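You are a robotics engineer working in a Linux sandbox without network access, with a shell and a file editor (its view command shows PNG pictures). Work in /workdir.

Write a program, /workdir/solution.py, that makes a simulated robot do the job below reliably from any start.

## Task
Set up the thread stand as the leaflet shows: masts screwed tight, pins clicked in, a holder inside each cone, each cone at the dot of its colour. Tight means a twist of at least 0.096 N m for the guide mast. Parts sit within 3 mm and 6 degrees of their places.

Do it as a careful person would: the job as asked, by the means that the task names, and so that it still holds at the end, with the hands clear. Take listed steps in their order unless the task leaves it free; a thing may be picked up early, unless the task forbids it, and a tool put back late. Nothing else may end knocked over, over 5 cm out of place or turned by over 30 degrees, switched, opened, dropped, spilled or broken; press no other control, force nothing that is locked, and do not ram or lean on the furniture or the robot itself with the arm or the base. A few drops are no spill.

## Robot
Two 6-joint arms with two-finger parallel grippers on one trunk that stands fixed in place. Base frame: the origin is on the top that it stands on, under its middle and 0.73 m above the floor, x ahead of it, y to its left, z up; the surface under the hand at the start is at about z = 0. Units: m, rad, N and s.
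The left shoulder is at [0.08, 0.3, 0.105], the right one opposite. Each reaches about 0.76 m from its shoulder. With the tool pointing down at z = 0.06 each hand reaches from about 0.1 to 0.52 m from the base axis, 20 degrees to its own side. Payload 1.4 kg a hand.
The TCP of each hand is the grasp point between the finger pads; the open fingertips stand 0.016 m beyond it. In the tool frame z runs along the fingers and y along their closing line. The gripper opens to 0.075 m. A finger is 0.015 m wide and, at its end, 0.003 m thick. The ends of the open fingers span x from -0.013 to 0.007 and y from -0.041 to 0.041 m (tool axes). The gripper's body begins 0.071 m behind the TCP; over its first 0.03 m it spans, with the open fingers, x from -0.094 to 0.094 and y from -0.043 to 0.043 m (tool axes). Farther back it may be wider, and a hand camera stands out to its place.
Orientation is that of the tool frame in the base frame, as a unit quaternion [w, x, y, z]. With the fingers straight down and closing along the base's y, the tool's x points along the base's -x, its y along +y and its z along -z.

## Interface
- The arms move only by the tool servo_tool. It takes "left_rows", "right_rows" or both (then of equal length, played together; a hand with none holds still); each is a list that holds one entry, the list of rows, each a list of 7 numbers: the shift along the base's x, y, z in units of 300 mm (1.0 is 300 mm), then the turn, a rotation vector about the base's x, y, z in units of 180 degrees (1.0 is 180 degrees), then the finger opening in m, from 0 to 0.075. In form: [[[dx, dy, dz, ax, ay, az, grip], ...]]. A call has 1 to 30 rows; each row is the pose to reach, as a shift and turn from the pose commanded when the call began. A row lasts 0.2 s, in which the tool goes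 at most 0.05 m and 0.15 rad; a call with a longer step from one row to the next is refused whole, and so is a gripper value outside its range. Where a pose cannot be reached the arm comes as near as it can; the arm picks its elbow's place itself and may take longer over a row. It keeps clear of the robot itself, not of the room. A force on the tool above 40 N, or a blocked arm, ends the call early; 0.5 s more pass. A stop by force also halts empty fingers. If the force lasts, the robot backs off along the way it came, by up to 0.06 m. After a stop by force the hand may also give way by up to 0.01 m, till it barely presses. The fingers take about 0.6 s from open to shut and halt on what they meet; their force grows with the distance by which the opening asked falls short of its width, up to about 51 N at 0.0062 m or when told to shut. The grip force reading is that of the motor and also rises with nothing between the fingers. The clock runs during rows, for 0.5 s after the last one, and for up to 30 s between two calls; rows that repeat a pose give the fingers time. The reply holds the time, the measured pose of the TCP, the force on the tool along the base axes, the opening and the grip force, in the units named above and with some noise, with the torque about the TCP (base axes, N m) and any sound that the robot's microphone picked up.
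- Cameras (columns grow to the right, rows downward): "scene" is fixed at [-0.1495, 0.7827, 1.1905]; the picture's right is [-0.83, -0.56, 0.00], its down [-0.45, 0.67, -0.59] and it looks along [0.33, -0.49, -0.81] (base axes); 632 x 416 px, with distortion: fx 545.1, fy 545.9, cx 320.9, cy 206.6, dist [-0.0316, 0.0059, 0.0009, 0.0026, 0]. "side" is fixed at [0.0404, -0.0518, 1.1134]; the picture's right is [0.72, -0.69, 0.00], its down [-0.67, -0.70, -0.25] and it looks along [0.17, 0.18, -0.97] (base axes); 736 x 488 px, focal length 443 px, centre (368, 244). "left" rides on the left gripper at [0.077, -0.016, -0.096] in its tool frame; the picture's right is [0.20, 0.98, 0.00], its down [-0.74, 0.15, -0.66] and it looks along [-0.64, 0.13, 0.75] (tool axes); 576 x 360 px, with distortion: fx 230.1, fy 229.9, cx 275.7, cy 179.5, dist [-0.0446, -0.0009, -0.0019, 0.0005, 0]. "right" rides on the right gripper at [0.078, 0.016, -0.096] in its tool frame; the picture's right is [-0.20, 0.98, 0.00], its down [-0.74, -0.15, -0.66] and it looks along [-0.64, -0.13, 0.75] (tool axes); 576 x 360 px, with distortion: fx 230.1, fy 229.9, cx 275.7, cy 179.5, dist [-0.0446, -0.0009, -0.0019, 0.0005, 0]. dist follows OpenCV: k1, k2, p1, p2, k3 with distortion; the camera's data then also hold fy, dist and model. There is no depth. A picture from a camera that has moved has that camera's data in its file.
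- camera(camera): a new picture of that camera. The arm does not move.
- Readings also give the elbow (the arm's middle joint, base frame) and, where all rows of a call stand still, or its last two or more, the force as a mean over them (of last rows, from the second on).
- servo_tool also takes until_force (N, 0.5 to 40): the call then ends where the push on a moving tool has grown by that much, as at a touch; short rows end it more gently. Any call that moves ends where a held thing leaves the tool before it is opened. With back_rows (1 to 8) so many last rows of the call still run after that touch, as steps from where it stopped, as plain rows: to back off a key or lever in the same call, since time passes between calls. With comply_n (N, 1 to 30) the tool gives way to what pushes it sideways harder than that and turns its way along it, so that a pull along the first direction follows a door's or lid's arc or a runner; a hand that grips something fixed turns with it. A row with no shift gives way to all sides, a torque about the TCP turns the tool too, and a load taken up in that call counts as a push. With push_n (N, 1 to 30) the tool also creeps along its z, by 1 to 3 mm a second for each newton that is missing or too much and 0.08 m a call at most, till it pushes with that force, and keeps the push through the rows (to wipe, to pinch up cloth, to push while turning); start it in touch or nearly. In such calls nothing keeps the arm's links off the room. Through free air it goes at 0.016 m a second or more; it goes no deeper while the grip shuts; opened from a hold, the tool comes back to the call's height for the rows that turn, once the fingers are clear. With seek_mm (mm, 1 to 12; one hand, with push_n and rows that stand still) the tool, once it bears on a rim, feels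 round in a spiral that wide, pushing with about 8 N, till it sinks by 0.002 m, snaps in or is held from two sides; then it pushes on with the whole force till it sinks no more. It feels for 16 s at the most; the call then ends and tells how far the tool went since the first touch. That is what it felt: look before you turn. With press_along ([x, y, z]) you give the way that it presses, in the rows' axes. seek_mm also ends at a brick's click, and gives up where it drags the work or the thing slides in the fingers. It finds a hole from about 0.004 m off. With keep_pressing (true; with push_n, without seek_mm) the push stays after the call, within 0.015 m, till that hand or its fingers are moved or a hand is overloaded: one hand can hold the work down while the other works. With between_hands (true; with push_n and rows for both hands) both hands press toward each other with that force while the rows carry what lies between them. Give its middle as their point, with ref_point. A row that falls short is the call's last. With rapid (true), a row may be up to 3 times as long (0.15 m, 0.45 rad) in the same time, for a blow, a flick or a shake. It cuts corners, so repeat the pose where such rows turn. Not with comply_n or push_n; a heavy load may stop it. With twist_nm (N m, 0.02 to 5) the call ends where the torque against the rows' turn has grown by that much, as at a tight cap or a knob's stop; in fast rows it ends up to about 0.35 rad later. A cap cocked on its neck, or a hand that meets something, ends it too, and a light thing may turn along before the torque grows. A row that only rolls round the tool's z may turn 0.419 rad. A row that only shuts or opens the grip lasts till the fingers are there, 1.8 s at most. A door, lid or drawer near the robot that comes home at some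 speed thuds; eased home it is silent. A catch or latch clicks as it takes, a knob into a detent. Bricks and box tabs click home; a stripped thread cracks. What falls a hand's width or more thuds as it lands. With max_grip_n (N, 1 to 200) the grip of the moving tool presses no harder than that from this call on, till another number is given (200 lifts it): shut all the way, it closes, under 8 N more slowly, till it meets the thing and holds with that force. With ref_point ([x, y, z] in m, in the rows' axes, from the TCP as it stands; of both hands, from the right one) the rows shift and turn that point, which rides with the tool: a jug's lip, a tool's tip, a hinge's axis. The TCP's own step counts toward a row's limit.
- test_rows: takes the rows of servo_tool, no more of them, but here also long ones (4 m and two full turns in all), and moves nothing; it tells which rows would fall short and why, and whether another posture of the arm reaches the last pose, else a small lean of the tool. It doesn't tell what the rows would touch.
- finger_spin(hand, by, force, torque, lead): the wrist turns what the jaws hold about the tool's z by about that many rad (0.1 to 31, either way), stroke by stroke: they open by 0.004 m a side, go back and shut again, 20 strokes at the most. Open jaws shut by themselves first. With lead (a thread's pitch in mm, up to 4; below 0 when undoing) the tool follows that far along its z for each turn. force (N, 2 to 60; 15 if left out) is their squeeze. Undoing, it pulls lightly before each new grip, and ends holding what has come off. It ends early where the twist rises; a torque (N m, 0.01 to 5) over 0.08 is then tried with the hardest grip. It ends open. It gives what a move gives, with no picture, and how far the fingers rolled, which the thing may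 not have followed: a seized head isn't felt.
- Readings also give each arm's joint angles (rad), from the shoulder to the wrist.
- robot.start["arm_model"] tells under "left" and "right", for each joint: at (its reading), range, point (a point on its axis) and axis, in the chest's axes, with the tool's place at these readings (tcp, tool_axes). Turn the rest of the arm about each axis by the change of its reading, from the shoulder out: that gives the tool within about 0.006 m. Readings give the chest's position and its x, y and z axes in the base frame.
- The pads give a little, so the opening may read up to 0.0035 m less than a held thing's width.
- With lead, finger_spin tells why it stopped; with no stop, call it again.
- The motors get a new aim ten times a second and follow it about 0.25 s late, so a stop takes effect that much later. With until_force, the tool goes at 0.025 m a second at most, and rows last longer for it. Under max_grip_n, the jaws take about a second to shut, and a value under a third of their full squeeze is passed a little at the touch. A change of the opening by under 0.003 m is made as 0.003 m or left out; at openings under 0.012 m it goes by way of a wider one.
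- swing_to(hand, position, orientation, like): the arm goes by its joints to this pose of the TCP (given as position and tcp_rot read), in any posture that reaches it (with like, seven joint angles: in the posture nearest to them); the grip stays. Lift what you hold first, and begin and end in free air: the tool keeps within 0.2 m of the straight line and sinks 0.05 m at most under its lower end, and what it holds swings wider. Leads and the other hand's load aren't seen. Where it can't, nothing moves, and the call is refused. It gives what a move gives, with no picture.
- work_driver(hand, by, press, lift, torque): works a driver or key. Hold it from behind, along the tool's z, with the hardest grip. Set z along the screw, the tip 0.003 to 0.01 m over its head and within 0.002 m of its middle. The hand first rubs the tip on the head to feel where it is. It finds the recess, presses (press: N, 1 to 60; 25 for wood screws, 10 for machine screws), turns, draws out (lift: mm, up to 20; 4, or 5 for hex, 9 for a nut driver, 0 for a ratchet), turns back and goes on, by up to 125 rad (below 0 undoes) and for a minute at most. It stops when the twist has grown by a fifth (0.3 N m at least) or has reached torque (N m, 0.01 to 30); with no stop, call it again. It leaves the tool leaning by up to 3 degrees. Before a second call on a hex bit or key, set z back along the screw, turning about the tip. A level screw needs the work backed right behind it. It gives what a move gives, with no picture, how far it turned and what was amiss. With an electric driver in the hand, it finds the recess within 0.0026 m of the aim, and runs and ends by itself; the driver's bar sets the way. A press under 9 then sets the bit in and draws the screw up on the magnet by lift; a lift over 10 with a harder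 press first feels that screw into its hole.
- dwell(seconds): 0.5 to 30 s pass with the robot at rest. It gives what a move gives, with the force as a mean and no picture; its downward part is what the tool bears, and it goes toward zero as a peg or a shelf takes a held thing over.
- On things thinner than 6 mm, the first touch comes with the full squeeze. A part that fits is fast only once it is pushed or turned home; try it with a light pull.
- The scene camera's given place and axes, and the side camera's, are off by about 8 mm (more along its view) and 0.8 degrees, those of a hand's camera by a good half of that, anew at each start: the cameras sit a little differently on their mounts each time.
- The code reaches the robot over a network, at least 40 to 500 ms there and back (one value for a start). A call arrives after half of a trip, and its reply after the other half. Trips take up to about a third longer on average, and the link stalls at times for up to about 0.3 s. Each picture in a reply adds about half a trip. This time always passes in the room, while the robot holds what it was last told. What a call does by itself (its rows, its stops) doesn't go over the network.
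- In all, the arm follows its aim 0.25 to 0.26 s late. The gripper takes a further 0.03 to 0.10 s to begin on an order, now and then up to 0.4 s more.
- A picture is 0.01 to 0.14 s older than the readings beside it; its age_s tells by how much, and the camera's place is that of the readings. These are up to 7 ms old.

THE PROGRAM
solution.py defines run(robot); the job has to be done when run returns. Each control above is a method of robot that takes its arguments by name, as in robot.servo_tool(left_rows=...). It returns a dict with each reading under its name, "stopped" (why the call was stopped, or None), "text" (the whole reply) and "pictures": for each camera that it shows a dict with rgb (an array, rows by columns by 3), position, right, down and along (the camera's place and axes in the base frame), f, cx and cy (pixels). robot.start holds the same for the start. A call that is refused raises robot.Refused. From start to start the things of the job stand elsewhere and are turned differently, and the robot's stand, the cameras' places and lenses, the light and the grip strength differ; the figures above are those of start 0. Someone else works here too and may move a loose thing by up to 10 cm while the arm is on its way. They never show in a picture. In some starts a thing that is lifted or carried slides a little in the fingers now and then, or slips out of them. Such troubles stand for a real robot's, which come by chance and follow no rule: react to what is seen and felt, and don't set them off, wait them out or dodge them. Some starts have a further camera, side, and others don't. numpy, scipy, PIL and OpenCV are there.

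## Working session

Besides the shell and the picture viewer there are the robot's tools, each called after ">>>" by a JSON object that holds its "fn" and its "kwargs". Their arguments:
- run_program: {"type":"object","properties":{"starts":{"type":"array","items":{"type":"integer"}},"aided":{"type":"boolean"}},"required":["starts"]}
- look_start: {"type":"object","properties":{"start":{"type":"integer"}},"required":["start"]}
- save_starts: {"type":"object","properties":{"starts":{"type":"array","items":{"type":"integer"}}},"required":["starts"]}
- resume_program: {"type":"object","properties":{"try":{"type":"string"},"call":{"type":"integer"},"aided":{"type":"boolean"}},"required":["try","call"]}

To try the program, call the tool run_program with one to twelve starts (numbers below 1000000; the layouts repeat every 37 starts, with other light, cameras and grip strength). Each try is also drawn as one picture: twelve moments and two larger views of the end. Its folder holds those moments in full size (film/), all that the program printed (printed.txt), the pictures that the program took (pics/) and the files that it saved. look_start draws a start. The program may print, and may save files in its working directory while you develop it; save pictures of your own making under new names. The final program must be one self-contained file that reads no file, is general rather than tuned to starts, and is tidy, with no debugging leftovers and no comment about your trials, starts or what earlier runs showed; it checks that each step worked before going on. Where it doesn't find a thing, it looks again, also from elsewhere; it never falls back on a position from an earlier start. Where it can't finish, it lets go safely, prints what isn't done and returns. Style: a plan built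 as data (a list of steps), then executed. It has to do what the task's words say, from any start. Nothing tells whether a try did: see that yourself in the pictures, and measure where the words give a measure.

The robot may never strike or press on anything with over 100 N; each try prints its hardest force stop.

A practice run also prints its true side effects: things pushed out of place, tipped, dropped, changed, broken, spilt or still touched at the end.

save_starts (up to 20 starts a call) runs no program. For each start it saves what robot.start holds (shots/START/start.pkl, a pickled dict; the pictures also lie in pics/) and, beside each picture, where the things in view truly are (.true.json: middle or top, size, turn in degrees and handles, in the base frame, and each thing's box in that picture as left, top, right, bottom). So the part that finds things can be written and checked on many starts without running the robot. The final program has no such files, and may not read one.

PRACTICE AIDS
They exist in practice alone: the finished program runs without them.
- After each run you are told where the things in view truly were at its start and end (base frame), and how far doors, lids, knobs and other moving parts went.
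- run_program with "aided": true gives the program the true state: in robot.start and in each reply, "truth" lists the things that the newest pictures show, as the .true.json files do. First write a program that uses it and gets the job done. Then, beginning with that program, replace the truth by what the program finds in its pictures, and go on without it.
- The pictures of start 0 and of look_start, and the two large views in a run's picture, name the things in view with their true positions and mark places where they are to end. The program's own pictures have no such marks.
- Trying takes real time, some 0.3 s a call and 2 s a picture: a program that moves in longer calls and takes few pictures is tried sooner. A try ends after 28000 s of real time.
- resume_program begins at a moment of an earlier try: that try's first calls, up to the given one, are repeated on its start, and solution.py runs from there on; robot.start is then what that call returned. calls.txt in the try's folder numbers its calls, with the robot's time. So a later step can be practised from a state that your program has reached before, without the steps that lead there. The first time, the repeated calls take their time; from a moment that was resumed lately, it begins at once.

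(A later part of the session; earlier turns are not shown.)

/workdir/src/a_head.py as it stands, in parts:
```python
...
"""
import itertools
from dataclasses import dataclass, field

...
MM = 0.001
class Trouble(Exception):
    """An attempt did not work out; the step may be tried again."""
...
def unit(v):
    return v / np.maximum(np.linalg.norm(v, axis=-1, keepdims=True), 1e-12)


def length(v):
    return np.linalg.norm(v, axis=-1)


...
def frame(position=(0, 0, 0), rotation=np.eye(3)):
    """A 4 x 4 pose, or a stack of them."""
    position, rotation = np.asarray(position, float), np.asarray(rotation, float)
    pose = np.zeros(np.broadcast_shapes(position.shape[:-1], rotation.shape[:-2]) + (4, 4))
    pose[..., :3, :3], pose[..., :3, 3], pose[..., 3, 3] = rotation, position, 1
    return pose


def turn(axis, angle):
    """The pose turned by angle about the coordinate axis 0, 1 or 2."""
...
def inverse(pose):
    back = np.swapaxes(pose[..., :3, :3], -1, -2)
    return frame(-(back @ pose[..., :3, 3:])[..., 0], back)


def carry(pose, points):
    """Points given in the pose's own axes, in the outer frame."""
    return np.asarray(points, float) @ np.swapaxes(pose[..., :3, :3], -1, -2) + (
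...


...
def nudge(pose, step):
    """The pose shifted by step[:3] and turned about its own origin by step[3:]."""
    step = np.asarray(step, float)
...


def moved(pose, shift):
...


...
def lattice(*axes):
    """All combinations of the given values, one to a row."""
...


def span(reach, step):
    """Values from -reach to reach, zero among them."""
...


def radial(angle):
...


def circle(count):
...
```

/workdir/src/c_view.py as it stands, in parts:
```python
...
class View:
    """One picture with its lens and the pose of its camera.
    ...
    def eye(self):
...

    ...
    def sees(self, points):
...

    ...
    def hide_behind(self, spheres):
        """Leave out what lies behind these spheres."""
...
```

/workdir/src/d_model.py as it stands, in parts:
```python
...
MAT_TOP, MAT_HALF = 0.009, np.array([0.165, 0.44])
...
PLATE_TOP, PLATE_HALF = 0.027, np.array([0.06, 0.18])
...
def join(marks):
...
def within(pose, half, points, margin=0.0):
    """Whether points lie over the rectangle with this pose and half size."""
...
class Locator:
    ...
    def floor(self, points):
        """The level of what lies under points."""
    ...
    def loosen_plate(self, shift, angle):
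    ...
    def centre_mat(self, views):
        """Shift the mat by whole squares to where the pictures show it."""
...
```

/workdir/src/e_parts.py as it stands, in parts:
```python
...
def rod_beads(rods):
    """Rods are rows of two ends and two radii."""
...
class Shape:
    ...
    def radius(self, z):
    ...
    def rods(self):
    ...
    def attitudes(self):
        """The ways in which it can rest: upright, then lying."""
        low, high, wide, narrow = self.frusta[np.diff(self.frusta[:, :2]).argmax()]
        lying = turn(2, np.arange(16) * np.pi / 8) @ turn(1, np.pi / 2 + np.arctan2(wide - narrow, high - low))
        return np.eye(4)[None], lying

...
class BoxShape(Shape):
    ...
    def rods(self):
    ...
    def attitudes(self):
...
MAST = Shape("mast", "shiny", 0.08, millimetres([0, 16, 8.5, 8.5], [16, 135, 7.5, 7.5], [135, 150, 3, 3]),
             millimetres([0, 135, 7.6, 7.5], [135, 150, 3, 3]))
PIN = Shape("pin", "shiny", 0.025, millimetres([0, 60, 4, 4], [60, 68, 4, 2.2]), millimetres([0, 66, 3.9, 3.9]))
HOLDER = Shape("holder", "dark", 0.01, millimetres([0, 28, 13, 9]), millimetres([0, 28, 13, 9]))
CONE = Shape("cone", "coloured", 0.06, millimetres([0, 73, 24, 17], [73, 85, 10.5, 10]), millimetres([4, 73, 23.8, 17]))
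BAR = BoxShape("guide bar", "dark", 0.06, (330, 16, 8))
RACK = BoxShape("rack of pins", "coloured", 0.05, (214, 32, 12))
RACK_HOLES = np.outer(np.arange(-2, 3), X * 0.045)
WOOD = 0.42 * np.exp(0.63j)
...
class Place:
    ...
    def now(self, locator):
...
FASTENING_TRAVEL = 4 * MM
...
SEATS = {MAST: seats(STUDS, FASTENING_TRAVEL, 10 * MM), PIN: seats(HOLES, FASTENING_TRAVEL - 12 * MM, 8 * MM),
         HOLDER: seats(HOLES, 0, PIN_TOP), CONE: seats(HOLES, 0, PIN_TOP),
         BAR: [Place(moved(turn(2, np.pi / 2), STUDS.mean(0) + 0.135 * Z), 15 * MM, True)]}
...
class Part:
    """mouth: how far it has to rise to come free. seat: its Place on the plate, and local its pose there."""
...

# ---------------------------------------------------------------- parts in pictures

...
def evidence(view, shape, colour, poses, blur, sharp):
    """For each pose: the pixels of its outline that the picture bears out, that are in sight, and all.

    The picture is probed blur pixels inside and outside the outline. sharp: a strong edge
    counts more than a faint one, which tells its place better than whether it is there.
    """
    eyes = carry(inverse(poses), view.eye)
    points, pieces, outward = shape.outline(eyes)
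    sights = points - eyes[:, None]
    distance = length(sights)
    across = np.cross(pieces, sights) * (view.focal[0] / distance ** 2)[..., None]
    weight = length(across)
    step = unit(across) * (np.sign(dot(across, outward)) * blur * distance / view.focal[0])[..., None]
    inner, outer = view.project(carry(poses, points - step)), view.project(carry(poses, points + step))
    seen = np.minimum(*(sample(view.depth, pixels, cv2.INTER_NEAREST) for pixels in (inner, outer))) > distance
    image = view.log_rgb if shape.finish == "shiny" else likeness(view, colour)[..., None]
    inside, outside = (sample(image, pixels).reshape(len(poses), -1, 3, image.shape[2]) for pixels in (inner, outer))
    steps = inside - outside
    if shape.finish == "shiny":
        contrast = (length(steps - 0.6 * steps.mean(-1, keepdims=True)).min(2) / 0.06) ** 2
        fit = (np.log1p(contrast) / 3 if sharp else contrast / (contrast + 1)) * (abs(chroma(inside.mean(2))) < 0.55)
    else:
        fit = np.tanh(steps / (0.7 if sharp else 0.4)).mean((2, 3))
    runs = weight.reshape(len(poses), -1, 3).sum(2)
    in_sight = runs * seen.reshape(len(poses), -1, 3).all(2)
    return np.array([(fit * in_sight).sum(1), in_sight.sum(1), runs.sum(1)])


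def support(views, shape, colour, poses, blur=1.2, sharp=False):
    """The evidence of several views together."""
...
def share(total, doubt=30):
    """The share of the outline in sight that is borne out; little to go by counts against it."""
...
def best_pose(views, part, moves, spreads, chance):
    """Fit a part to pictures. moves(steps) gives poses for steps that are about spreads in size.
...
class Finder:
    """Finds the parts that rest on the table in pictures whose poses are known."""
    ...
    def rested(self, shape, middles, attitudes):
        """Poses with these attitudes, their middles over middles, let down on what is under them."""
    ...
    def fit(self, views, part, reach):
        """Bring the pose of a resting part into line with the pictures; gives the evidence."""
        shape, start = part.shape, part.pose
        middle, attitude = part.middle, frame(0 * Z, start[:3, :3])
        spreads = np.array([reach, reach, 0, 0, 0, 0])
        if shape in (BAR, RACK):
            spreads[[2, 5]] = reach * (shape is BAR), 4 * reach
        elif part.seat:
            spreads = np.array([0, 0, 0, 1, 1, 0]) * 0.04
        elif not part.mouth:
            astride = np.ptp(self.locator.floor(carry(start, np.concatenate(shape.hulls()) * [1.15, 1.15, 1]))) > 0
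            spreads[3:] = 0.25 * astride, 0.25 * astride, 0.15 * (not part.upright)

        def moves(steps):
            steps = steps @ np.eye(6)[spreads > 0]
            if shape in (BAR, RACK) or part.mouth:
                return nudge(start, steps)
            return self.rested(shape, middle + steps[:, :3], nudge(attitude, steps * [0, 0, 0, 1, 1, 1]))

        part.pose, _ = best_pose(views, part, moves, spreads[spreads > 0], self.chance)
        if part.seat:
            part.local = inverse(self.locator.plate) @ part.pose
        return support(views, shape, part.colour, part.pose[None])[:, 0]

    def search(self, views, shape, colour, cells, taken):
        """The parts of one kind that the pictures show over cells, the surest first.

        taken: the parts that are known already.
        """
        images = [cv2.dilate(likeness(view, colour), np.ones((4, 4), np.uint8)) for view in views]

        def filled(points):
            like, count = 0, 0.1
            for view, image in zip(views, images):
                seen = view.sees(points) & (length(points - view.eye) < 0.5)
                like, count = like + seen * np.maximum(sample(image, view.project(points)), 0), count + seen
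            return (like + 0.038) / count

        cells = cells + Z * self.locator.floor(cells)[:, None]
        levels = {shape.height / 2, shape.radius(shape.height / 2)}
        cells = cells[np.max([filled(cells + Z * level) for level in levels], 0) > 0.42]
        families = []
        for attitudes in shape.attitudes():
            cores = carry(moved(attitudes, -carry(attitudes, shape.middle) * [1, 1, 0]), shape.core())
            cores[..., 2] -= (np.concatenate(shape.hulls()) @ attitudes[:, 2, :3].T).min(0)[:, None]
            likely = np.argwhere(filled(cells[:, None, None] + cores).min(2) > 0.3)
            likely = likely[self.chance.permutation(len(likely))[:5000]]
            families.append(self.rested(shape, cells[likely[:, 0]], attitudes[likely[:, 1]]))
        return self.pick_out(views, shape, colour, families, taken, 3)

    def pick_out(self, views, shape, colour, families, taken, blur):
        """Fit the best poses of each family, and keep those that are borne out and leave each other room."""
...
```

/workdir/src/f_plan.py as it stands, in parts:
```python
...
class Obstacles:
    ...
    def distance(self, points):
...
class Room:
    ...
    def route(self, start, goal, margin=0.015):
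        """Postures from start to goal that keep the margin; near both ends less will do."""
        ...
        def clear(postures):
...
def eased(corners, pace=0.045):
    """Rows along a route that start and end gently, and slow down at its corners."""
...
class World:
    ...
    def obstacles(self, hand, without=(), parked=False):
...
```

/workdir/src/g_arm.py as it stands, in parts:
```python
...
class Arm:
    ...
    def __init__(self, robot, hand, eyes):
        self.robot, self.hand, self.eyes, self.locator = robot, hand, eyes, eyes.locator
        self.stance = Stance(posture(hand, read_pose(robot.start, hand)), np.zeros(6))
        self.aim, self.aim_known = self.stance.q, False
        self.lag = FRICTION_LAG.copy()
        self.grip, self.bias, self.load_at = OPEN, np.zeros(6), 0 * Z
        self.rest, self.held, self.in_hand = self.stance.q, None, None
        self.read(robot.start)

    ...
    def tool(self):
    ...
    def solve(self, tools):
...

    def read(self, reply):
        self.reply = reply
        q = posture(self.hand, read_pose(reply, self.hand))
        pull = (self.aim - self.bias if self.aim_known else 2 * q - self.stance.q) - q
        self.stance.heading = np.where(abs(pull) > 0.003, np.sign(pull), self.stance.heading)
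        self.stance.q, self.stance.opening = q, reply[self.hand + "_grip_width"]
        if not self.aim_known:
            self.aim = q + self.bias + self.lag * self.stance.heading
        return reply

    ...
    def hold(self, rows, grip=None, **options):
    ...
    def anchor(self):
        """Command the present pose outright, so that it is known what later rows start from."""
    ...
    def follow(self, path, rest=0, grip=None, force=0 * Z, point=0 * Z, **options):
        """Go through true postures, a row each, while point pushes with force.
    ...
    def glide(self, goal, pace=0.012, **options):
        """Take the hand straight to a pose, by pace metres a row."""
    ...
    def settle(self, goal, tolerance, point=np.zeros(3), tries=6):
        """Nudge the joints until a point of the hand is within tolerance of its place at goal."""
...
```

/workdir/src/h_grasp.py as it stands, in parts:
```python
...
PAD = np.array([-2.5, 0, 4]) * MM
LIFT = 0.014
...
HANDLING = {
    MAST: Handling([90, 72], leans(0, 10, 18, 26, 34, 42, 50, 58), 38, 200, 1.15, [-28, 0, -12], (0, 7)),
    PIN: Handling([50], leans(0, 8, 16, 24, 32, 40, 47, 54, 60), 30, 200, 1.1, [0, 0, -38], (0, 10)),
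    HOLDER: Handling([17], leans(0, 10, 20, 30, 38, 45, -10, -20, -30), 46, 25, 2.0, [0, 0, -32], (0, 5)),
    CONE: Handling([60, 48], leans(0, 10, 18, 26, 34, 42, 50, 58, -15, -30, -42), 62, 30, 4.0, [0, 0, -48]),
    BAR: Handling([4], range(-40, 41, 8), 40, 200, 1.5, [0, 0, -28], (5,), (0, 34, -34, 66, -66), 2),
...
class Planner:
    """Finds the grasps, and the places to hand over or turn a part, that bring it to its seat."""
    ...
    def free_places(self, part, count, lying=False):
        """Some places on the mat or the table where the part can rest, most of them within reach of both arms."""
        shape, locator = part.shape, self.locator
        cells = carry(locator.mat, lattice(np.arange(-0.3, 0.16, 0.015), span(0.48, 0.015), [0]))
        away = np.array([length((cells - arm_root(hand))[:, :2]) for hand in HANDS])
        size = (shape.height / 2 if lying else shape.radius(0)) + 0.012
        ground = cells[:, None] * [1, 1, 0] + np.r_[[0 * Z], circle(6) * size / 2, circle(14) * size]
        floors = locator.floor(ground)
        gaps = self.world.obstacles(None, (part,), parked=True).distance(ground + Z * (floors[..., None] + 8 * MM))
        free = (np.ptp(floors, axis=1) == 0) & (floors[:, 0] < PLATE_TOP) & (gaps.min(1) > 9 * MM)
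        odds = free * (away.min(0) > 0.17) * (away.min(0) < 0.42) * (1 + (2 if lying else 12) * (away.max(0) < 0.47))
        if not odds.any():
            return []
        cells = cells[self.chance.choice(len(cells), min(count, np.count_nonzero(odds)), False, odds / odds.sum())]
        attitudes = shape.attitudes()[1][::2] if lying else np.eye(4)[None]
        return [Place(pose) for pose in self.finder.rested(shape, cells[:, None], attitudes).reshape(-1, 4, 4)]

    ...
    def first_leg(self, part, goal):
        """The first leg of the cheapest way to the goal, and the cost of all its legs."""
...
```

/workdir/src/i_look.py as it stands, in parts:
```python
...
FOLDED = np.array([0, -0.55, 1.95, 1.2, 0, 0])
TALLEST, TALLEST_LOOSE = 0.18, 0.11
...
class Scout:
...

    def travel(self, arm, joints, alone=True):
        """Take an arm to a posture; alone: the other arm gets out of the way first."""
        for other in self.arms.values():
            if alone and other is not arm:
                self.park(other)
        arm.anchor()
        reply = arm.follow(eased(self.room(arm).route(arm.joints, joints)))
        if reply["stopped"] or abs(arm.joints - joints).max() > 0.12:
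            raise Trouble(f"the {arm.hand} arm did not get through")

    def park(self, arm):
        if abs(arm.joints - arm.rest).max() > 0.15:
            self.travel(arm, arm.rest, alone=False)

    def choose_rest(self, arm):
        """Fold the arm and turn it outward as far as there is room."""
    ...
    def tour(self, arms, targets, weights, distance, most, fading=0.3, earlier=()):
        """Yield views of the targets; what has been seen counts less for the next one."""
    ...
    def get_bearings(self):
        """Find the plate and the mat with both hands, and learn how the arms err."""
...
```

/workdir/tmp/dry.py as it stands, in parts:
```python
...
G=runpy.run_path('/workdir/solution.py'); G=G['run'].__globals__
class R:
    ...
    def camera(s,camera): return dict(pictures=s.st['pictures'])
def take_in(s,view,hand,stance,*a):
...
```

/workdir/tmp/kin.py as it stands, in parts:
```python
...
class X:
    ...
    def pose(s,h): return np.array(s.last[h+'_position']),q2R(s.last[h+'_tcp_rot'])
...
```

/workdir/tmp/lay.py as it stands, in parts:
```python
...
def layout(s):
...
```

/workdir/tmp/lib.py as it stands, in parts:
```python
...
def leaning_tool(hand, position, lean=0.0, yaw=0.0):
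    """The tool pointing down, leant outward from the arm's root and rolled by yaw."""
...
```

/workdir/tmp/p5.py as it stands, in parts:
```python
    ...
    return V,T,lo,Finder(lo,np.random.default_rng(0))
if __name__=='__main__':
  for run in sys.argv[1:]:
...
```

```bash
cd /workdir; cat > src/j_stock.py <<'E'
# ---------------------------------------------------------------- keeping track of the parts

SURE = 0.55
TABLE_LOW, TABLE_HIGH = np.array([-0.42, -0.64]), np.array([0.37, 0.57])


class Stock(Scout):
    """Finds the parts, and finds them again when they have been moved or have slipped."""

    def __init__(self, robot):
        super().__init__(robot)
        self.finder = Finder(self.locator, self.chance)
        self.lost_at, self.given_up = None, []

    def parts(self, shape, colour=None):
        return [part for part in self.world.parts if part.shape is shape and colour in (None, part.colour)]

    def lacking(self):
        kit = [(BAR, None, 1), (RACK, WOOD, 1), *((CONE, colour, 1) for colour in self.eyes.dot_colours),
               (HOLDER, None, 5), (MAST, None, 2), (PIN, None, 5)]
        counts = [count - len(self.parts(*kind)) - self.given_up.count(kind) for *kind, count in kit]
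        return [(shape, colour, count) for (shape, colour, _), count in zip(kit, counts) if count > 0]

    def table_cells(self, pitch):
        axes = (np.arange(low, high, pitch) for low, high in zip(TABLE_LOW, TABLE_HIGH))
        return carry(self.locator.mat, lattice(*axes, [-MAT_TOP]))

    def explore(self, count):
        """Look at those places on the table that the pictures so far show least."""
        locator, cells = self.locator, self.table_cells(0.04) + 0.02 * Z
        cells = cells[self.world.obstacles(None, self.world.parts, parked=True).distance(cells + 0.02 * Z) > 0]
        if self.lost_at is None:
            weights = np.exp(-length(np.maximum(abs(carry(inverse(locator.mat), cells)[:, :2]) - MAT_HALF, 0)) / 0.2)
            weights *= ~within(locator.plate, PLATE_HALF, cells)
        else:
            weights = np.exp(-length((cells - self.lost_at)[:, :2]) / 0.08)
        for view in self.views:
            weights *= 1 - 0.8 * view.sees(cells) * np.clip((0.5 - length(cells - view.eye)) / 0.15, 0, 1)
        list(self.tour(self.arms.values(), cells[:, None], weights + 1e-9, 0.32, count))

    def survey(self):
        self.get_bearings()
        self.explore(4)
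        self.locator.centre_mat(self.views)
        self.explore(4)
        self.locator.centre_mat(self.views)
        self.world.mat_known = True
        self.take_stock()
        self.lid = TALLEST_LOOSE
        for arm in self.arms.values():
            self.choose_rest(arm)

    def search(self, views, shape, colour, around=None, reach=0.0, instead=None):
        """Parts of a kind in these views that are not known yet, all over the table or around a place."""
        pitch = {CONE: 8, BAR: 5, RACK: 6}.get(shape, 4) * MM / (2 if 0 < reach < 0.05 else 1)
        if around is None:
            cells = self.table_cells(pitch)
            if shape not in (CONE, HOLDER):
                cells = cells[within(self.locator.mat, MAT_HALF, cells) & ~within(self.locator.plate, PLATE_HALF, cells)]
        else:
            cells = around * [1, 1, 0] + lattice(span(reach, pitch), span(reach, pitch), [0])
        room = self.world.obstacles(None, (instead,), parked=True)
        cells = cells[room.distance(cells + Z * (self.locator.floor(cells)[:, None] + 6 * MM)) > 5 * MM]
        return self.finder.search(views, shape, colour, cells, [part for part in self.world.parts if part is not instead])

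    def add(self, part):
        self.world.parts.append(part)
        for view in self.views:
            view.hide_behind(rod_beads(part.rods()))
        if part.shape is MAST and part.upright:
            part.mouth = 16 * MM
            self.world.fittings.append([*part.foot, *(part.foot + Z * part.mouth), 5 * MM, 5 * MM])
        if part.shape is BAR:
            self.world.fittings += [[*carry(part.pose, [x, -0.014, -0.008]), *carry(part.pose, [x, 0.014, -0.008]), 0.009, 0.009]
                                    for x in (-0.1, 0.1)]
        if part.shape is RACK:
            for hole in carry(part.pose, RACK_HOLES):
                self.add(Part(PIN, frame(hole), mouth=RACK.height, sureness=SURE))

    def lose(self, part):
        """Strike a part from the list; the pictures so far may show it where it no longer is."""
        self.world.parts.remove(part)
        if part.sureness >= SURE or self.lid == TALLEST_LOOSE:
            self.views, self.lost_at = self.views[-1:], part.middle

    def take_stock(self, rounds=7):
        """Look until every part is known for sure, or has to be given up."""
        for _ in range(rounds):
            for shape, colour, _ in self.lacking():
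                count = sum(count for *kind, count in self.lacking() if kind == [shape, colour])
                if count and (shape is not PIN or self.lost_at is not None):
                    for part in self.search(self.views, shape, colour, self.lost_at if shape in (PIN, MAST) else None, 0.16)[:count]:
                        self.add(part)
            for part in [part for part in self.world.parts if part.sureness < SURE]:
                self.inspect(part, self.arms.values())
            if not self.lacking():
                return
            self.explore(3)
        self.given_up += [[shape, colour] for shape, colour, count in self.lacking() for _ in range(count)]

    def inspect(self, part, arms):
        """Find a part anew from near by. Gives the views; none, if it isn't there and has been struck off."""
        points = rod_beads(part.rods())[:, :3]
        targets = (points[[0, len(points) // 2, -1], None] + circle(4) * part.shape.radius(0)).reshape(1, -1, 3)
        views, least = [], 1 + (part.shape is not CONE and part.shape is not HOLDER or not part.upright)
        for view in self.tour(arms, targets, [1], 0.22 + 0.3 * length(points[0] - points[-1]), least + 2):
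            views.append(view)
            if len(views) >= least and self.refind(part, views):
                part.sureness = 1
                return views
        self.lose(part)
        return []

    def refind(self, part, views):
        if part.seat or part.shape in (BAR, RACK) or part.shape is PIN and part.mouth:
            trial = copy.copy(part)
            found = [trial] if share(self.finder.fit(views, trial, 3 * MM)) > 0.36 else []
        else:
            found = self.search(views, part.shape, part.colour, part.middle, 0.024, part)
            found = [other for other in found if other.sureness > 0.42]
        if found:
            part.pose, part.local = found[0].pose, found[0].local
        return bool(found)

    def look(self, arm):
        """Take a picture, and put in doubt what it should show but doesn't."""
        view = super().look(arm)
        for part in self.world.parts:
            loose = part.shape in (CONE, HOLDER, BAR) and not part.seat and part is not arm.held
            if loose and length(part.middle - view.eye) < 0.33:
                good, in_sight, whole = support([view], part.shape, part.colour, part.pose[None], 3)[:, 0]
                if in_sight > max(40, 0.6 * whole) and good < 0.15 * in_sight:
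                    part.sureness = 0
        return view


E
cat > src/k_skills.py <<'E'
# ---------------------------------------------------------------- handling the parts

TIGHT = 0.13


class Fitter(Stock):
    """Picks parts up, seats them and fastens them."""

    def __init__(self, robot):
        super().__init__(robot)
        self.planner = Planner(self.world, self.finder)

    def open(self, arm, opening):
        if abs(arm.grip - opening) > MM or abs(arm.stance.opening - opening) > 4 * MM:
            arm.hold(1, opening)

    def close(self, arm, width, squeeze):
        arm.hold(2, 0, max_grip_n=squeeze)
        if not max(3 * MM, width - 6 * MM) < arm.stance.opening < width + 4 * MM:
            raise Trouble("the fingers did not close on the part")

    def watch(self, arm, part, views):
        """Correct the pose of the part that the hand is going for."""
        views.append(self.look(arm))
        self.finder.fit(views, part, 1.5 * MM)
        good, in_sight, _ = support(views[-1:], part.shape, part.colour, part.pose[None], 2)[:, 0]
        if in_sight > 60 and good < 0.2 * in_sight:
            part.sureness = 0
        if min(other.sureness for other in self.world.parts) == 0:
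            raise Trouble("something is no longer where it was")

    def pick(self, arm, part, grip, views):
        handling = HANDLING[part.shape]
        self.open(arm, handling.opening)
        self.travel(arm, arm.solve(part.pose @ grip @ frame(handling.retreat)))
        self.watch(arm, part, views)
        arm.way_out = frame(handling.retreat)
        arm.glide(part.pose @ grip, 0.01)
        self.watch(arm, part, views)
        arm.settle(part.pose @ grip, 1.5 * MM, PAD, 3)
        in_hand = inverse(arm.tool) @ part.pose
        self.close(arm, 2 * part.shape.radius(carry(grip, PAD)[2]), handling.squeeze)
        arm.take(part, centred(part.shape, in_hand))
        arm.way_out = frame(arm.tool[2, :3] * (part.mouth + LIFT))
        part.seat, part.mouth, part.fastened = None, 0, False
        self.withdraw(arm)

    def regard(self, arm):
        """See how the part lies in the fingers: it may have slid."""
        view, part = copy.copy(self.look(arm)), arm.held
        view.depth = view.depth_to_held
        along = arm.in_hand[:3, 0 if part.shape is BAR else 2]
        ways = np.r_[np.c_[[np.cross(Y, along), Y, along], np.zeros((3, 3))], np.c_[np.zeros((2, 3)), [Y, np.cross(Y, along)]]]

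        def moves(steps):
            return arm.tool @ nudge(frame(PAD), steps @ ways) @ frame(-PAD) @ arm.in_hand

        steady, merit = best_pose([view], part, moves, np.array([1.2, 0.4, 0.6, 20, 8]) * MM, self.chance)
        slid, other_merit = best_pose([view], part, moves, np.array([1.2, 0.4, 9, 40, 8]) * MM, self.chance)
        arm.take(part, inverse(arm.tool) @ (slid if other_merit > 1.1 * merit + 10 else steady))

    def holding(self, arm, place, offsets):
        """The tool's poses that hold the part at these offsets from a place."""
        return moved(place.now(self.locator) @ inverse(arm.in_hand), offsets)

    def offset(self, arm, place):
        return (arm.tool @ arm.in_hand - place.now(self.locator))[:3, 3]

    def put(self, arm, place):
        """Bring the part that the hand holds down on a place, or into a seat."""
        part, handling = arm.held, HANDLING[arm.held.shape]
        costs = self.planner.costs(self.planner.room(arm, part), part.shape, place, inverse(arm.in_hand)[None], care=0.4)[0]
        if np.isinf(costs.min()):
            raise Trouble(f"the {part.shape.name} cannot be set down as it is held")
        arm.take(part, arm.in_hand @ inverse(handling.spins[costs.argmin()]))
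        self.travel(arm, arm.solve(self.holding(arm, place, Z * (place.mouth + LIFT))))
        self.regard(arm)
        arm.way_out = frame(arm.tool[2, :3] * (place.mouth + LIFT))
        stray = self.peck(arm, place) if place.mouth else 0 * Z
        for attempt in range(4):
            wiggle = radial(np.array(2.1 * attempt)) * MM * (attempt > 0)
            arm.glide(self.holding(arm, place, stray + wiggle - 2 * MM * Z), 0.007, force=-2 * attempt * Z, point=arm.in_hand[:3, 3])
            arm.check_hold()
            if self.offset(arm, place)[2] < 2.5 * MM or not place.mouth:
                return
        raise Trouble(f"the {part.shape.name} does not go down")

    def peck(self, arm, place):
        """Dab the part's foot where its seat most likely is, until it sinks in.

        Gives how far the hand has to be aimed off to get where it is.
        """
        capture, grid = HANDLING[arm.held.shape].capture, lattice(span(6 * MM, MM / 4), span(6 * MM, MM / 4), [0])
        across = arm.tool[:3, 1]
        odds = (1 + (length(grid) ** 2 + (grid @ across) ** 2) / (1.3 * capture) ** 2) ** -2
        stray, here = 0 * Z, self.offset(arm, place)
        for _ in range(36):
            side = int(np.sqrt(len(grid)))
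            aim = grid[cv2.GaussianBlur(odds.reshape(side, side), (0, 0), 3).argmax()]
            levels = place.mouth + np.array([9, 9, 5, 1, -2, -5]) * MM
            way = np.r_[[here * [1, 1, 0] + stray + Z * max(here[2], levels[0])], aim + stray + np.outer(levels, Z)]
            arm.follow(arm.solve(self.holding(arm, place, way)))
            arm.check_hold()
            here = self.offset(arm, place)
            if here[2] < place.mouth - 2.5 * MM:
                return (stray + here) * [1, 1, 0]
            stray = stray - 0.4 * (here - aim) * [1, 1, 0]
            odds *= 1 - 0.9 / (1 + (length((grid - here)[:, :2]) / capture) ** 6)
        raise Trouble(f"the {arm.held.shape.name} does not find its seat")

    def click(self, arm):
        """Press the pin that stands in its hole until it snaps in."""
        for force in (6, 10, 14, 18, 23, 28):
            pressed = arm.solve(moved(arm.tool, -2 * MM * Z))
            reply = arm.follow(pressed[None], 1, force=-force * Z, point=arm.in_hand[:3, 3])
            if "snap" in reply["text"] or "click" in reply["text"]:
                return
        raise Trouble("the pin does not click")

    def release(self, arm, place, sunk=0.0):
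        part, handling = arm.held, HANDLING[arm.held.shape]
        arm.glide(arm.tool)
        part.pose = moved(place.now(self.locator), -sunk * Z if place.on_plate else self.offset(arm, place) * [1, 1, 0])
        part.mouth = place.mouth + sunk
        if place.on_plate:
            part.seat, part.local = place, inverse(self.locator.plate) @ part.pose
        arm.take(None, None)
        arm.hold(1, handling.opening)
        arm.way_out = frame(handling.retreat)
        self.withdraw(arm)

    def screw(self, mast):
        """Turn the mast that stands on its stud, stroke by stroke, until it resists with more than TIGHT.

        The fingers slip on it before the thread can come to harm.
        """
        arm, grips, door = self.planner.screwing(mast)
        handling = HANDLING[MAST]

        def stroke(grips, **options):
            reply = arm.follow(arm.solve(mast.seat.now(self.locator) @ grips), **options)
            if reply["stopped"]:
                raise Trouble("the hand is stopped at the mast")
            return reply[arm.hand + "_moment"][2]

        self.open(arm, handling.opening)
        self.travel(arm, arm.solve(mast.seat.now(self.locator) @ grips[door] @ frame(handling.retreat)))
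        self.watch(arm, mast, [])
        arm.way_out = frame(handling.retreat)
        arm.glide(mast.seat.now(self.locator) @ grips[door], 0.01)
        stroke(grips[door::-1])
        self.look(arm)
        idle, turned, resisted = stroke(grips), 0, 0
        while resisted < 2 and turned < 9:
            stroke(grips[::-1])
            self.close(arm, 2 * MAST.radius(0.09), 40 if turned < 5.6 else 200)
            torque = stroke(grips, force=-1.5 * Z, point=PAD) - idle
            resisted = resisted + 1 if torque > TIGHT else 0
            turned += (len(grips) - 1) / 36
            arm.glide(arm.tool)
            arm.hold(1, handling.opening)
        stroke(grips[door:][::-1])
        self.withdraw(arm)
        self.locator.loosen_plate(MM, 0.005)
        if resisted < 2:
            raise Trouble("the mast does not get tight")
        mast.local, mast.fastened = moved(mast.seat.pose, -FASTENING_TRAVEL * Z), True


def centred(shape, in_hand):
    """The pose that a part takes between the fingers when they close on it."""
    axis = in_hand[:3, 2]
    facing = in_hand[:3, 1] * np.sign(in_hand[1, 1]) if shape is BAR else unit(Y - axis * axis[1])
    in_hand = nudge(frame(PAD), np.r_[0 * Z, np.cross(facing, Y)]) @ frame(-PAD) @ in_hand
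    return moved(in_hand, -Y * in_hand[1, 3])


E
cat > src/l_job.py <<'E'
# ---------------------------------------------------------------- the job

ATTEMPTS = 6


class Job(Fitter):
    def __init__(self, robot):
        super().__init__(robot)
        self.order = {}

    def seat(self, shape, rank):
        """Seats are filled from the far side toward the supply, so that the near ones can serve for handing over."""
        if shape not in self.order:
            supply = np.mean([part.middle for part in self.parts(shape)] or [0 * Z], 0)
            self.order[shape] = sorted(SEATS[shape], key=lambda seat: -length(seat.now(self.locator)[:3, 3] - supply))
        return self.order[shape][rank]

    def in_place(self, shape, seat):
        return any(part.seat is seat and part.fastened and part.sureness for part in self.parts(shape))

    def borne(self, shape, seat):
        """Whether what a part goes on is in its place."""
        if shape is BAR:
            return all(self.in_place(MAST, stud) for stud in SEATS[MAST])
        under = {HOLDER: PIN, CONE: HOLDER}.get(shape)
        return not under or self.in_place(under, SEATS[under][SEATS[shape].index(seat)])

    def choose(self, shape, seat, attempt):
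        colour = self.eyes.dot_colours[SEATS[CONE].index(seat)] if shape is CONE else None
        parts = [part for part in self.parts(shape, colour) if not part.fastened or part.seat is seat]
        begun = [part for part in parts if part.seat is seat or any(arm.held is part for arm in self.arms.values())]
        if not parts:
            raise Trouble(f"no {shape.name} for this seat is found")
        parts.sort(key=lambda part: (not part.seat, length(part.middle - seat.now(self.locator)[:3, 3])))
        return (begun or parts[attempt // 2 % len(parts):])[0]

    def bring(self, part, seat):
        """Take a part to its seat, by way of other places if need be. Gives the arm that holds it there."""
        for arm in self.arms.values():
            if arm.held is part:
                self.put(arm, seat)
                return arm
        for _ in range(4):
            leg, _ = self.planner.first_leg(part, seat)
            views = self.inspect(part, [leg.arm])
            if not views:
                raise Trouble(f"the {part.shape.name} is no longer where it was")
            leg, _ = self.planner.first_leg(part, seat)
            self.pick(leg.arm, part, leg.grip, views)
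            self.put(leg.arm, leg.place)
            if leg.place is seat:
                return leg.arm
            self.release(leg.arm, leg.place)
        raise Trouble(f"the {part.shape.name} gets no nearer to its seat")

    def install(self, attempt, shape, rank):
        seat = self.seat(shape, rank)
        if self.in_place(shape, seat):
            return
        if not self.borne(shape, seat):
            raise Trouble(f"what the {shape.name} goes on is not in its place")
        part = self.choose(shape, seat, attempt)
        if not (shape is MAST and part.seat is seat):
            arm = self.bring(part, seat)
            if shape is PIN:
                self.click(arm)
            self.release(arm, seat, FASTENING_TRAVEL * (shape is PIN))
            self.confirm(arm, part)
        if shape is MAST:
            self.screw(part)
        part.fastened = True

    def confirm(self, arm, part):
        """See that a part stands in its seat now that the hand has let go."""
        if not self.refind(part, [self.look(arm)]) and not self.inspect(part, [arm]):
            raise Trouble(f"the {part.shape.name} is not in its seat")

    def recover(self):
        """Get the hands out of tight places, and bring what is known up to date."""
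        for arm in self.arms.values():
            if arm.held and not arm.has_hold():
                part = arm.held
                arm.take(None, None)
                self.lose(part)
            if not arm.held and arm.stance.opening < 0.028:
                arm.hold(1, 0.04)
            self.withdraw(arm)
        if not any(arm.held for arm in self.arms.values()):
            self.take_stock()

    def find_things(self, attempt):
        self.survey()

    def clear_hands(self, attempt):
        for arm in self.arms.values():
            self.park(arm)

    def carry_out(self, step):
        for attempt in range(ATTEMPTS):
            try:
                if self.world.mat_known:
                    self.recover()
                step.action(self, attempt, *step.details)
                return True
            except Trouble as trouble:
                print(f"{step.words}: {trouble}")
        return False


@dataclass
class Step:
    words: str
    action: object
    details: tuple = ()


PLAN = [Step("find the base plate and the parts", Job.find_things),
        *(Step(f"{words} ({rank + 1} of {len(SEATS[shape])})", Job.install, (shape, rank))
          for shape, words in ((MAST, "screw a mast tight"), (PIN, "click a pin in"), (HOLDER, "put a holder on its pin"),
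                               (CONE, "put a cone at its dot"), (BAR, "put the guide bar on the masts"))
          for rank in range(len(SEATS[shape]))),
        Step("take the hands clear", Job.clear_hands)]


def run(robot):
    job = Job(robot)
    undone = [step.words for step in PLAN if not job.carry_out(step)]
    print("Not done: " + "; ".join(undone) if undone else "The thread stand is set up.")
E
python3 - <<'E'
s=open('src/a_head.py').read()
s=s.replace("import itertools\nfrom dataclasses import dataclass, field","import copy\nimport itertools\nfrom dataclasses import dataclass")
open('src/a_head.py','w').write(s)
s=open('src/g_arm.py').read()
s=s.replace("self.rest, self.held, self.in_hand = self.stance.q, None, None","self.rest, self.held, self.in_hand = self.stance.q, None, None\n        self.way_out = None")
s=s.replace('''    def read(self, reply):''','''    def take(self, part, in_hand):
        """Note what the hand holds, and its pose in the tool's frame."""
        self.held, self.in_hand = part, in_hand
        self.stance.load, self.load_at = (part.shape.mass, carry(in_hand, part.shape.middle)) if part else (0.0, 0 * Z)

    def has_hold(self):
        return self.stance.opening > self.held.shape.frusta[:, 2].min() * 0.8

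    def check_hold(self):
        if self.held:
            self.held.pose = self.tool @ self.in_hand
            if not self.has_hold():
                raise Trouble(f"the {self.held.shape.name} has slipped out of the fingers")

    def read(self, reply):''')
open('src/g_arm.py','w').write(s)
s=open('src/i_look.py').read()
s=s.replace('''        arm.anchor()
        reply = arm.follow(eased(self.room(arm).route(arm.joints, joints)))
''','''        self.withdraw(arm)
        reply = arm.follow(eased(self.room(arm).route(arm.joints, joints)))
        arm.check_hold()
''')
s=s.replace('''    def travel(self''','''    def withdraw(self, arm):
        """Take the hand out from among the parts, along the way that was noted for that."""
        arm.anchor()
        way, arm.way_out = arm.way_out, None
        if way is not None:
            arm.glide(arm.tool @ way, 0.01)
            arm.check_hold()

    def travel(self''')
s=s.replace("if abs(arm.joints - arm.rest).max() > 0.15:","if abs(arm.joints - arm.rest).max() > 0.15:")
open('src/i_look.py','w').write(s)
s=open('src/e_parts.py').read()
s=s.replace("return np.eye(4)[None], lying","return np.eye(4)[None], lying[:8], lying[8:]")
s=s.replace('''        images = [cv2.dilate(''','''        if shape.finish == "shiny":
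            return self.pick_out(views, shape, colour, [frame(cells + Z * self.locator.floor(cells)[:, None])], taken, 1.5)
        images = [cv2.dilate(''')
s=s.replace('''        elif part.seat:
            spreads = np.array([0, 0, 0, 1, 1, 0]) * 0.04
''','''        elif part.seat:
            spreads = np.array([0, 0, reach * (shape.finish != "shiny"), 0.04, 0.04, 0])
''')
s=s.replace('''            astride =''','''            astride =''').replace("        elif not part.mouth:\n","        elif not part.mouth and not (shape.finish == \"shiny\" and part.upright):\n")
open('src/e_parts.py','w').write(s)
s=open('src/h_grasp.py').read()
s=s.replace("shape.attitudes()[1][::2] if lying","np.concatenate(shape.attitudes()[1:])[::2] if lying")
open('src/h_grasp.py','w').write(s)
E
cat > tmp/dry2.py <<'E'
# kinematic dry run of the whole job on true layouts: python3 dry2.py start...
import sys; args=sys.argv[1:]; sys.argv=sys.argv[:1]
exec(open('/workdir/tmp/dry.py').read()); globals().update({k:v for k,v in G.items() if k not in('R','run','__name__')})
def stock(s,rounds=0):
    if s.world.parts: return
    lo=s.locator; M=lo.mat; F=s.finder; s.eyes.dot_colours=np.arange(5)+1j
    s.add(Part(BAR,M@frame([.06,0,.008])@turn(2,np.pi/2),sureness=1)); s.add(Part(RACK,M@frame([.09,-.315,0])@turn(2,np.pi/2),WOOD,sureness=1))
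    for y in(-.07,.07): s.add(Part(MAST,M@frame([.125,y,0]),sureness=1))
    perm=s.chance.permutation(5)
    for sh,name in((HOLDER,'holders'),(CONE,'cones')):
        for i,t in enumerate(L[name]):
            A=turn(2,s.chance.uniform(0,7))@turn(1,np.radians(t['tilt'])) if t['tilt'] else np.eye(4)
            s.add(Part(sh,F.rested(sh,np.array([t['centre']]),A[None])[0],s.eyes.dot_colours[perm[i]] if sh is CONE else None,sureness=1))
def survey(s):
    take_in(s.eyes,View(s.robot.st['pictures']['left']),'left',s.arms['left'].stance); s.eyes.whites['right']=np.ones(3); s.world.mat_known=True; stock(s); s.lid=TALLEST_LOOSE
    for a in s.arms.values(): a.anchor(); a.glide(leaning_tool(a.hand,a.tool[:3,3]+[-.06,0,.08],.35),.02); a.rest=FOLDED
    for a in s.arms.values(): s.choose_rest(a)
Stock.survey=survey; Stock.take_stock=stock; Stock.refind=lambda *a:True; Stock.look=lambda s,a: type('V',(),dict(pose=s.locator.camera(a.hand,a.stance),eye=s.locator.camera(a.hand,a.stance)[:3,3]))
Fitter.watch=lambda *a:0; Fitter.regard=lambda *a:0; Fitter.click=lambda *a:0
def close(s,arm,w,q): arm.hold(1,w)
Fitter.close=close
_r=R.reply
def reply(s):
    r=_r(s); 
    for h in s.T: r[h+'_moment']=[0,0,1. if s.g[h]<.02 else 0]
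    return r
R.reply=reply
_pick=Fitter.pick; OUT=[]
def pick(s,arm,part,grip,v):
    OUT.append(f"{part.shape.name[0].upper() if part.upright else part.shape.name[0]}{arm.hand[0]}{np.degrees(np.arctan2(-grip[2,0],-grip[2,2])):.0f}"); _pick(s,arm,part,grip,v)
Fitter.pick=pick
_rel=Fitter.release
def release(s,arm,place,*a): OUT[-1]+='' if place.on_plate and arm.held.shape is not PIN or a and a[0] else '~'; _rel(s,arm,place,*a)
Fitter.release=release
_sc=Planner.screwing
def screwing(s,m):
    a,g,d=_sc(s,m); OUT.append(f"[{a.hand[0]}{np.degrees(np.arctan2(-g[0,2,0],-g[0,2,2])):.0f}/{len(g)-1}]"); return a,g,d
Planner.screwing=screwing
for n in args:
    L=lay.layout(int(n)); t=time.time(); r=R(int(n)); OUT.clear(); G['print']=lambda *a: OUT.append('!'+a[0]) if 'set up' not in a[0] else 0
    G['run'](r); print(n,'calls',r.n,'cpu',round(time.time()-t),*OUT,flush=True)
E
./build.sh; time python3 tmp/dry2.py 12
```

```text
12 calls 533 cpu 28 Mr26 [r0/18] Ml26 [l0/18] Pr32 Pr16 Pr8 Pr8 Pr0 Hl38 Hr-10 Hr10 Hr0 Hr-10 Cl34 !put a cone at its dot (1 of 5): the cone does not find its seat !put a cone at its dot (1 of 5): the cone does not find its seat !put a cone at its dot (1 of 5): the cone does not find its seat !put a cone at its dot (1 of 5): the cone does not find its seat !put a cone at its dot (1 of 5): the cone does not find its seat !put a cone at its dot (1 of 5): the cone does not find its seat Cl34 !put a cone at its dot (2 of 5): the left arm finds no free way Cl-15 !put a cone at its dot (2 of 5): the left arm finds no free way Cl34 Cl10 Cl18 Cl0 Gl24 !Not done: put a cone at its dot (1 of 5)
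real	0m28.805s
user	0m53.212s
sys	0m0.209s
```

```bash
cd /workdir; sed -i "s/^Stock.survey=survey;/G['STIFFNESS']=G['STIFFNESS']*1e3; Stock.survey=survey;/" tmp/dry2.py; export OMP_NUM_THREADS=1 OPENBLAS_NUM_THREADS=1; (python3 tmp/dry2.py $(seq 0 2 36) > /tmp/d0.txt 2>&1 &  python3 tmp/dry2.py $(seq 1 2 35) > /tmp/d1.txt 2>&1; wait); cat > tmp/short.py <<'E'
import sys,re
for l in sorted(sys.stdin,key=lambda l:int(l.split()[0]) if l.split()[0].isdigit() else 99):
    l=re.sub(r'![^!:]*: ','!',l).replace('the ','').replace(' arm finds no free way','-noway').replace('no grasp brings','nograsp').replace(' to its seat','')
    l=re.sub(r'(![^!]*?)\1+',r'\1x',l); print(l.rstrip()[:300])
E
cat /tmp/d0.txt /tmp/d1.txt | python3 tmp/short.py
```

```text
0 calls 260 cpu 19 Mr18 [r0/18] Ml18 [l0/18] Pr32 Pr16 Pr8 Pr8 Pr0 Hl10 Hr20 Hr0 Hr0 !nograsp holder x!what cone goes on is not in its place xCl18 Cl18 Cl10 Cl0 Gl16 !put a holder on its pin (5 of 5); put a cone at its dot (1 of 5)
1 calls 305 cpu 27 Ml18 [l0/18] Ml18 [r0/18] Pl32 Pr32 Pr16 Pr8 Pr0 Hl-10 Hr30 Hr20 Hr10 Hr0 cl130~ cr58 Cl18 Cl10 Cl18 Cl26 Gl24
2 calls 292 cpu 18 Ml34 [r0/18] Ml18 [l0/18] Pl40 Pr24 Pr16 Pr8 Pr0 Hl-10 Hl20 Hr20 Hl30 Hr10 Cl-15 Cl18 Cl18 Cl10 Cl0 Gl24
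3 calls 279 cpu 18 Mr18 [r0/18] Mr26 [r0/18] Pr0 Pr8 Pr16 Pr16 Pr32 Hr0 Hr-30 Hr0 Hr0 Hr0 Cr50 Cr18 Cr26 Cr18 Cr-15 Gr24
4 calls 290 cpu 17 Mr18 [r0/18] Mr26 [l6/18] Pr0 Pr0 Pr0 Pr8 Pr0 Hr0 Hr0 Hr0 Hr0 Hr-10 Cl50 Cl34 Cl26 Cr18 Cl10 Gr24
5 calls 301 cpu 22 Ml34 [r0/18] Ml18 [l0/18] Pl40 Pr24 Pr16 Pr8 Pr0 Hl-10 Hl10 Hr20 Hr0 Hr-10 cl130~ cl75 Cl18 Cl18 Cl10 Cl0 Gl24
6 calls 281 cpu 15 Mr26 [r0/18] Ml26 [l0/18] Pr32 Pr16 Pr8 Pr8 Pr0 Hl38 Hr-10 Hr10 Hr0 Hr0 Cl34 Cl18 Cl18 Cl10 cl75 Gl24
7 calls 302 cpu 22 Ml34 [r0/18] Ml18 [l0/18] Pl40 Pr24 Pr16 Pr8 Pr0 Hl38 Hl20 Hr20 Hr0 Hr0 cl130~ cl75 Cl18 Cl10 Cl10 Cl0 Gl24
8 calls 304 cpu 22 Ml18 [l0/18] Ml18 [l0/18] Pl60 Pl32 Pl32 Pr32 Pr54 Hl0 Hl0 Hl0 Hl30 Hr-10 Cl10 Cl18 Cl18 Cl10 cl130~ cr-42~ Cl10 Gr40
9 calls 264 cpu 35 Mr26 [r0/18] Ml18 [l0/18] Pl32 Pr16 Pr8 Pr8 Pr0 Hl38 !nograsp holder xHl30 !nograsp holder xHr0 !nograsp holder xHr0 !nograsp holder x!what cone goes on is not in its place xCl18 Cl10 Cl10 Cl34 Gl16 !put a holder on its pin (5 of 5); put a cone at its dot (1 of 5)
10 calls 292 cpu 19 Mr18 [r0/18] Mr26 [l6/18] Pr0 Pr0 Pr0 Pr8 Pr0 Hr0 Hr0 Hr0 Hr0 Hr-10 Cl50 Cl34 Cl26 Cr18 Cl10 Gr24
11 calls 291 cpu 19 Mr18 [r0/18] Mr26 [l6/18] Pr0 Pr0 Pr0 Pr8 Pr0 Hr0 Hr0 Hr0 Hr0 Hr-10 Cl50 Cr26 Cl26 Cl18 Cl10 Gr24
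12 calls 281 cpu 18 Mr26 [r0/18] Ml26 [l0/18] Pr32 Pr16 Pr8 Pr8 Pr0 Hl38 Hr-10 Hr10 Hr0 Hr-10 Cl34 Cl18 Cl10 Cl10 Cl0 Gl24
13 calls 291 cpu 19 Ml34 [r0/18] Ml18 [l0/18] Pl40 Pr24 Pr16 Pr8 Pr0 Hl-10 Hr30 Hl0 Hr0 Hr0 Cl34 Cl18 Cl26 Cl10 Cl0 Gl24
14 calls 279 cpu 17 Mr18 [r0/18] Mr26 [r0/18] Pr0 Pr8 Pr16 Pr16 Pr32 Hr0 Hr0 Hr0 Hr0 Hr0 Cr50 Cr26 Cl42 Cr18 Cr34 Gr24
15 calls 255 cpu 38 Ml18 [l0/18] Mr26 [r0/18] Pr32 Pr16 Pr8 Pr8 Pr0 Hr-20 !nograsp holder xHr20 !nograsp holder xHr0 !nograsp holder xHr0 !nograsp holder x!what cone goes on is not in its place xCl18 Cl18 Cl10 cl75 Gl24 !put a holder on its pin (5 of 5); put a cone at its dot (1 of 5)
16 calls 305 cpu 29 Ml34 [r0/18] Ml18 [l0/18] Pl40 Pr24 Pr16 Pr8 Pr0 Hl-10 Hr30 Hr20 Hr0 Hr0 cl130~ cr75 Cl18 Cl18 Cl10 Cl0 Gl24
17 calls 284 cpu 20 Mr26 [r0/18] Ml18 [l0/18] Pl40 Pr24 Pr16 Pr8 Pr0 Hl-10 Hr20 Hr10 Hr0 Hr0 Cl-15 Cl18 Cl26 Cl10 Cl34 Gl16
18 calls 289 cpu 23 Ml18 [l0/18] Ml18 [r0/18] Pl40 Pr32 Pr16 Pr8 Pr0 Hl-10 Hl10 Hl20 Hr10 Hr-30 Cl-15 Cl18 Cl18 Cl18 Cl26 Gl24
19 calls 307 cpu 25 Ml18 [l0/18] Ml18 [r0/18] Pl40 Pr32 Pr16 Pr8 Pr0 Hl-10 Hl0 Hl10 Hr10 Hr0 Cl34 Cl18 Cl10 Cl18 !nograsp cone cl90~ cr58 Gl24
20 calls 290 cpu 19 Ml18 [l0/18] Ml34 [r0/18] Pr54 Pr24 Pr16 Pr8 Pr0 Hl-20 Hl20 Hr20 Hr10 Hl45~ Hr0 Cl-15 Cl18 Cl18 Cl18 Cl18 Gl16
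21 calls 291 cpu 17 Mr18 [r0/18] Ml26 [l0/18] Pr47 Pr8 Pr0 Pr0 Pr0 Hr0~ Hl0 Hr10 Hr0 Hr0 Hr0 Cl50 Cl18 Cl26 Cl18 Cl18 Gr16
22 calls 311 cpu 25 Mr18 [r0/18] Mr26 [l6/18] Pr0 Pr0 Pr0 Pr8 Pr0 Hr0 Hr0 Hr0 Hr0 Hr-10 cl110~ cr-70 Cl34 Cl26 Cr18 Cl10 Gr24
23 calls 296 cpu 25 Mr26 [r0/18] Ml18 [l0/18] Pl40 Pr16 Pr8 Pr8 Pr0 Hl38 Hl-10 Hr10 Hr0 Hr0 cl110~ cl75 Cl18 Cl10 Cl10 Cl34 Gl16
24 calls 286 cpu 19 Mr18 [r0/18] Mr26 [l6/18] Pr0 Pr0 Pr0 Pr8 Pr0 Hr0 Hr0 Hr0 Hr0 Hr-10 Cl50 Cl34 Cl26 Cl18 Cl10 Gr24
25 calls 288 cpu 21 Ml18 [l0/18] Ml26 [r12/18] Pl40 Pr32 Pr16 Pr16 Pr0 Hl-10 Hl0 Hl20 Hr10 Hr0 Cl-15 Cl18 Cl18 Cl18 Cl-15 Gl24
26 calls 265 cpu 22 Ml26 [l0/18] Ml18 [l0/18] Pr54 Pr32 Pr16 Pr8 Pr0 Hl0 Hl20 Hl20 Hr10 Hr0 Cl10 Cl18 !nograsp cone xCl10 Cl18 Gl16 !put a cone at its dot (3 of 5)
27 calls 286 cpu 20 Mr34 [r0/18] Ml18 [l0/18] Pl40 Pr24 Pr16 Pr8 Pr0 Hl38 Hl20 Hr10 Hr0 Hr0 Cl-15 Cl18 Cl18 Cl10 Cl0 Gl24
28 calls 267 cpu 29 Ml34 [r0/18] Ml26 [l0/18] Pl40 Pr24 Pr16 Pr8 Pr0 Hl-10 Hr20 Hl0 Hr0 !nograsp holder x!what cone goes on is not in its place xCl18 Cl18 Cl10 Cl0 Gl24 !put a holder on its pin (5 of 5); put a cone at its dot (1 of 5)
29 calls 284 cpu 19 Mr18 [r0/18] Mr26 [l6/18] Pr0 Pr0 Pr0 Pr8 Pr0 Hr0 Hr0 Hr-10 Hr0 Hr-10 Cl50 Cl34 Cl26 Cl18 Cl10 Gr24
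30 calls 271 cpu 42 Mr18 [r0/18] Mr26 [l6/18] Pr0 Pr0 Pr0 Pr8 Pr0 Hr0 !nograsp holder xHr0 !nograsp holder xHr0 !nograsp holder xHr0 !nograsp holder x!what cone goes on is not in its place xCl34 Cl26 Cr18 cl75 Gr24 !put a holder on its pin (5 of 5); put a cone at its dot (1 of 5)
31 calls 270 cpu 23 Mr18 [r0/18] Ml18 [l0/18] Pr32 Pr16 Pr8 Pr0 Pr0 Hl38 Hr10 Hr0 Hr0 Hr0 Cl34 Cl18 !nograsp cone xCl10 Cl0 Gl16 !put a cone at its dot (3 of 5)
32 calls 288 cpu 15 Ml34 [r0/18] Ml18 [l0/18] Pl40 Pr24 Pr16 Pr8 Pr0 Hl38 Hl0 Hr20 Hr0 Hr0 Cl34 Cl18 Cl10 Cl10 cl75 Gl24
33 calls 302 cpu 25 Ml34 [r0/18] Ml18 [l0/18] Pl40 Pr24 Pr16 Pr8 Pr0 Hl-10 Hl20 Hr20 Hr0 Hr0 Cl34 Cl18 Cl18 Cl10 cl90~ cl-70 Gl24
34 calls 276 cpu 15 Mr18 [r0/12] Ml34 [l0/18] Pr0 Pr0 Pr0 Pr8 Pr8 Hr0 Hr-10 Hr0 Hr0 Hr0 Cr26 Cl34 Cl26 Cl26 Cl18 Gr16
35 calls 303 cpu 20 Ml34 [r0/18] Ml18 [l0/18] Pl40 Pr24 Pr16 Pr8 Pr0 Hl-10 Hl0 Hr20 Hr0 Hr0 Cl-15 Cl18 Cl18 Cl18 cl90~ cl-70 Gr24
36 calls 280 cpu 18 Ml18 [l0/18] Ml34 [r0/18] Pr32 Pr16 Pr8 Pr8 Pr0 Hl-10 Hr20 Hr10 Hr10 Hr0 Cl34 Cl18 Cl26 Cl10 Cl0 Gl16
```

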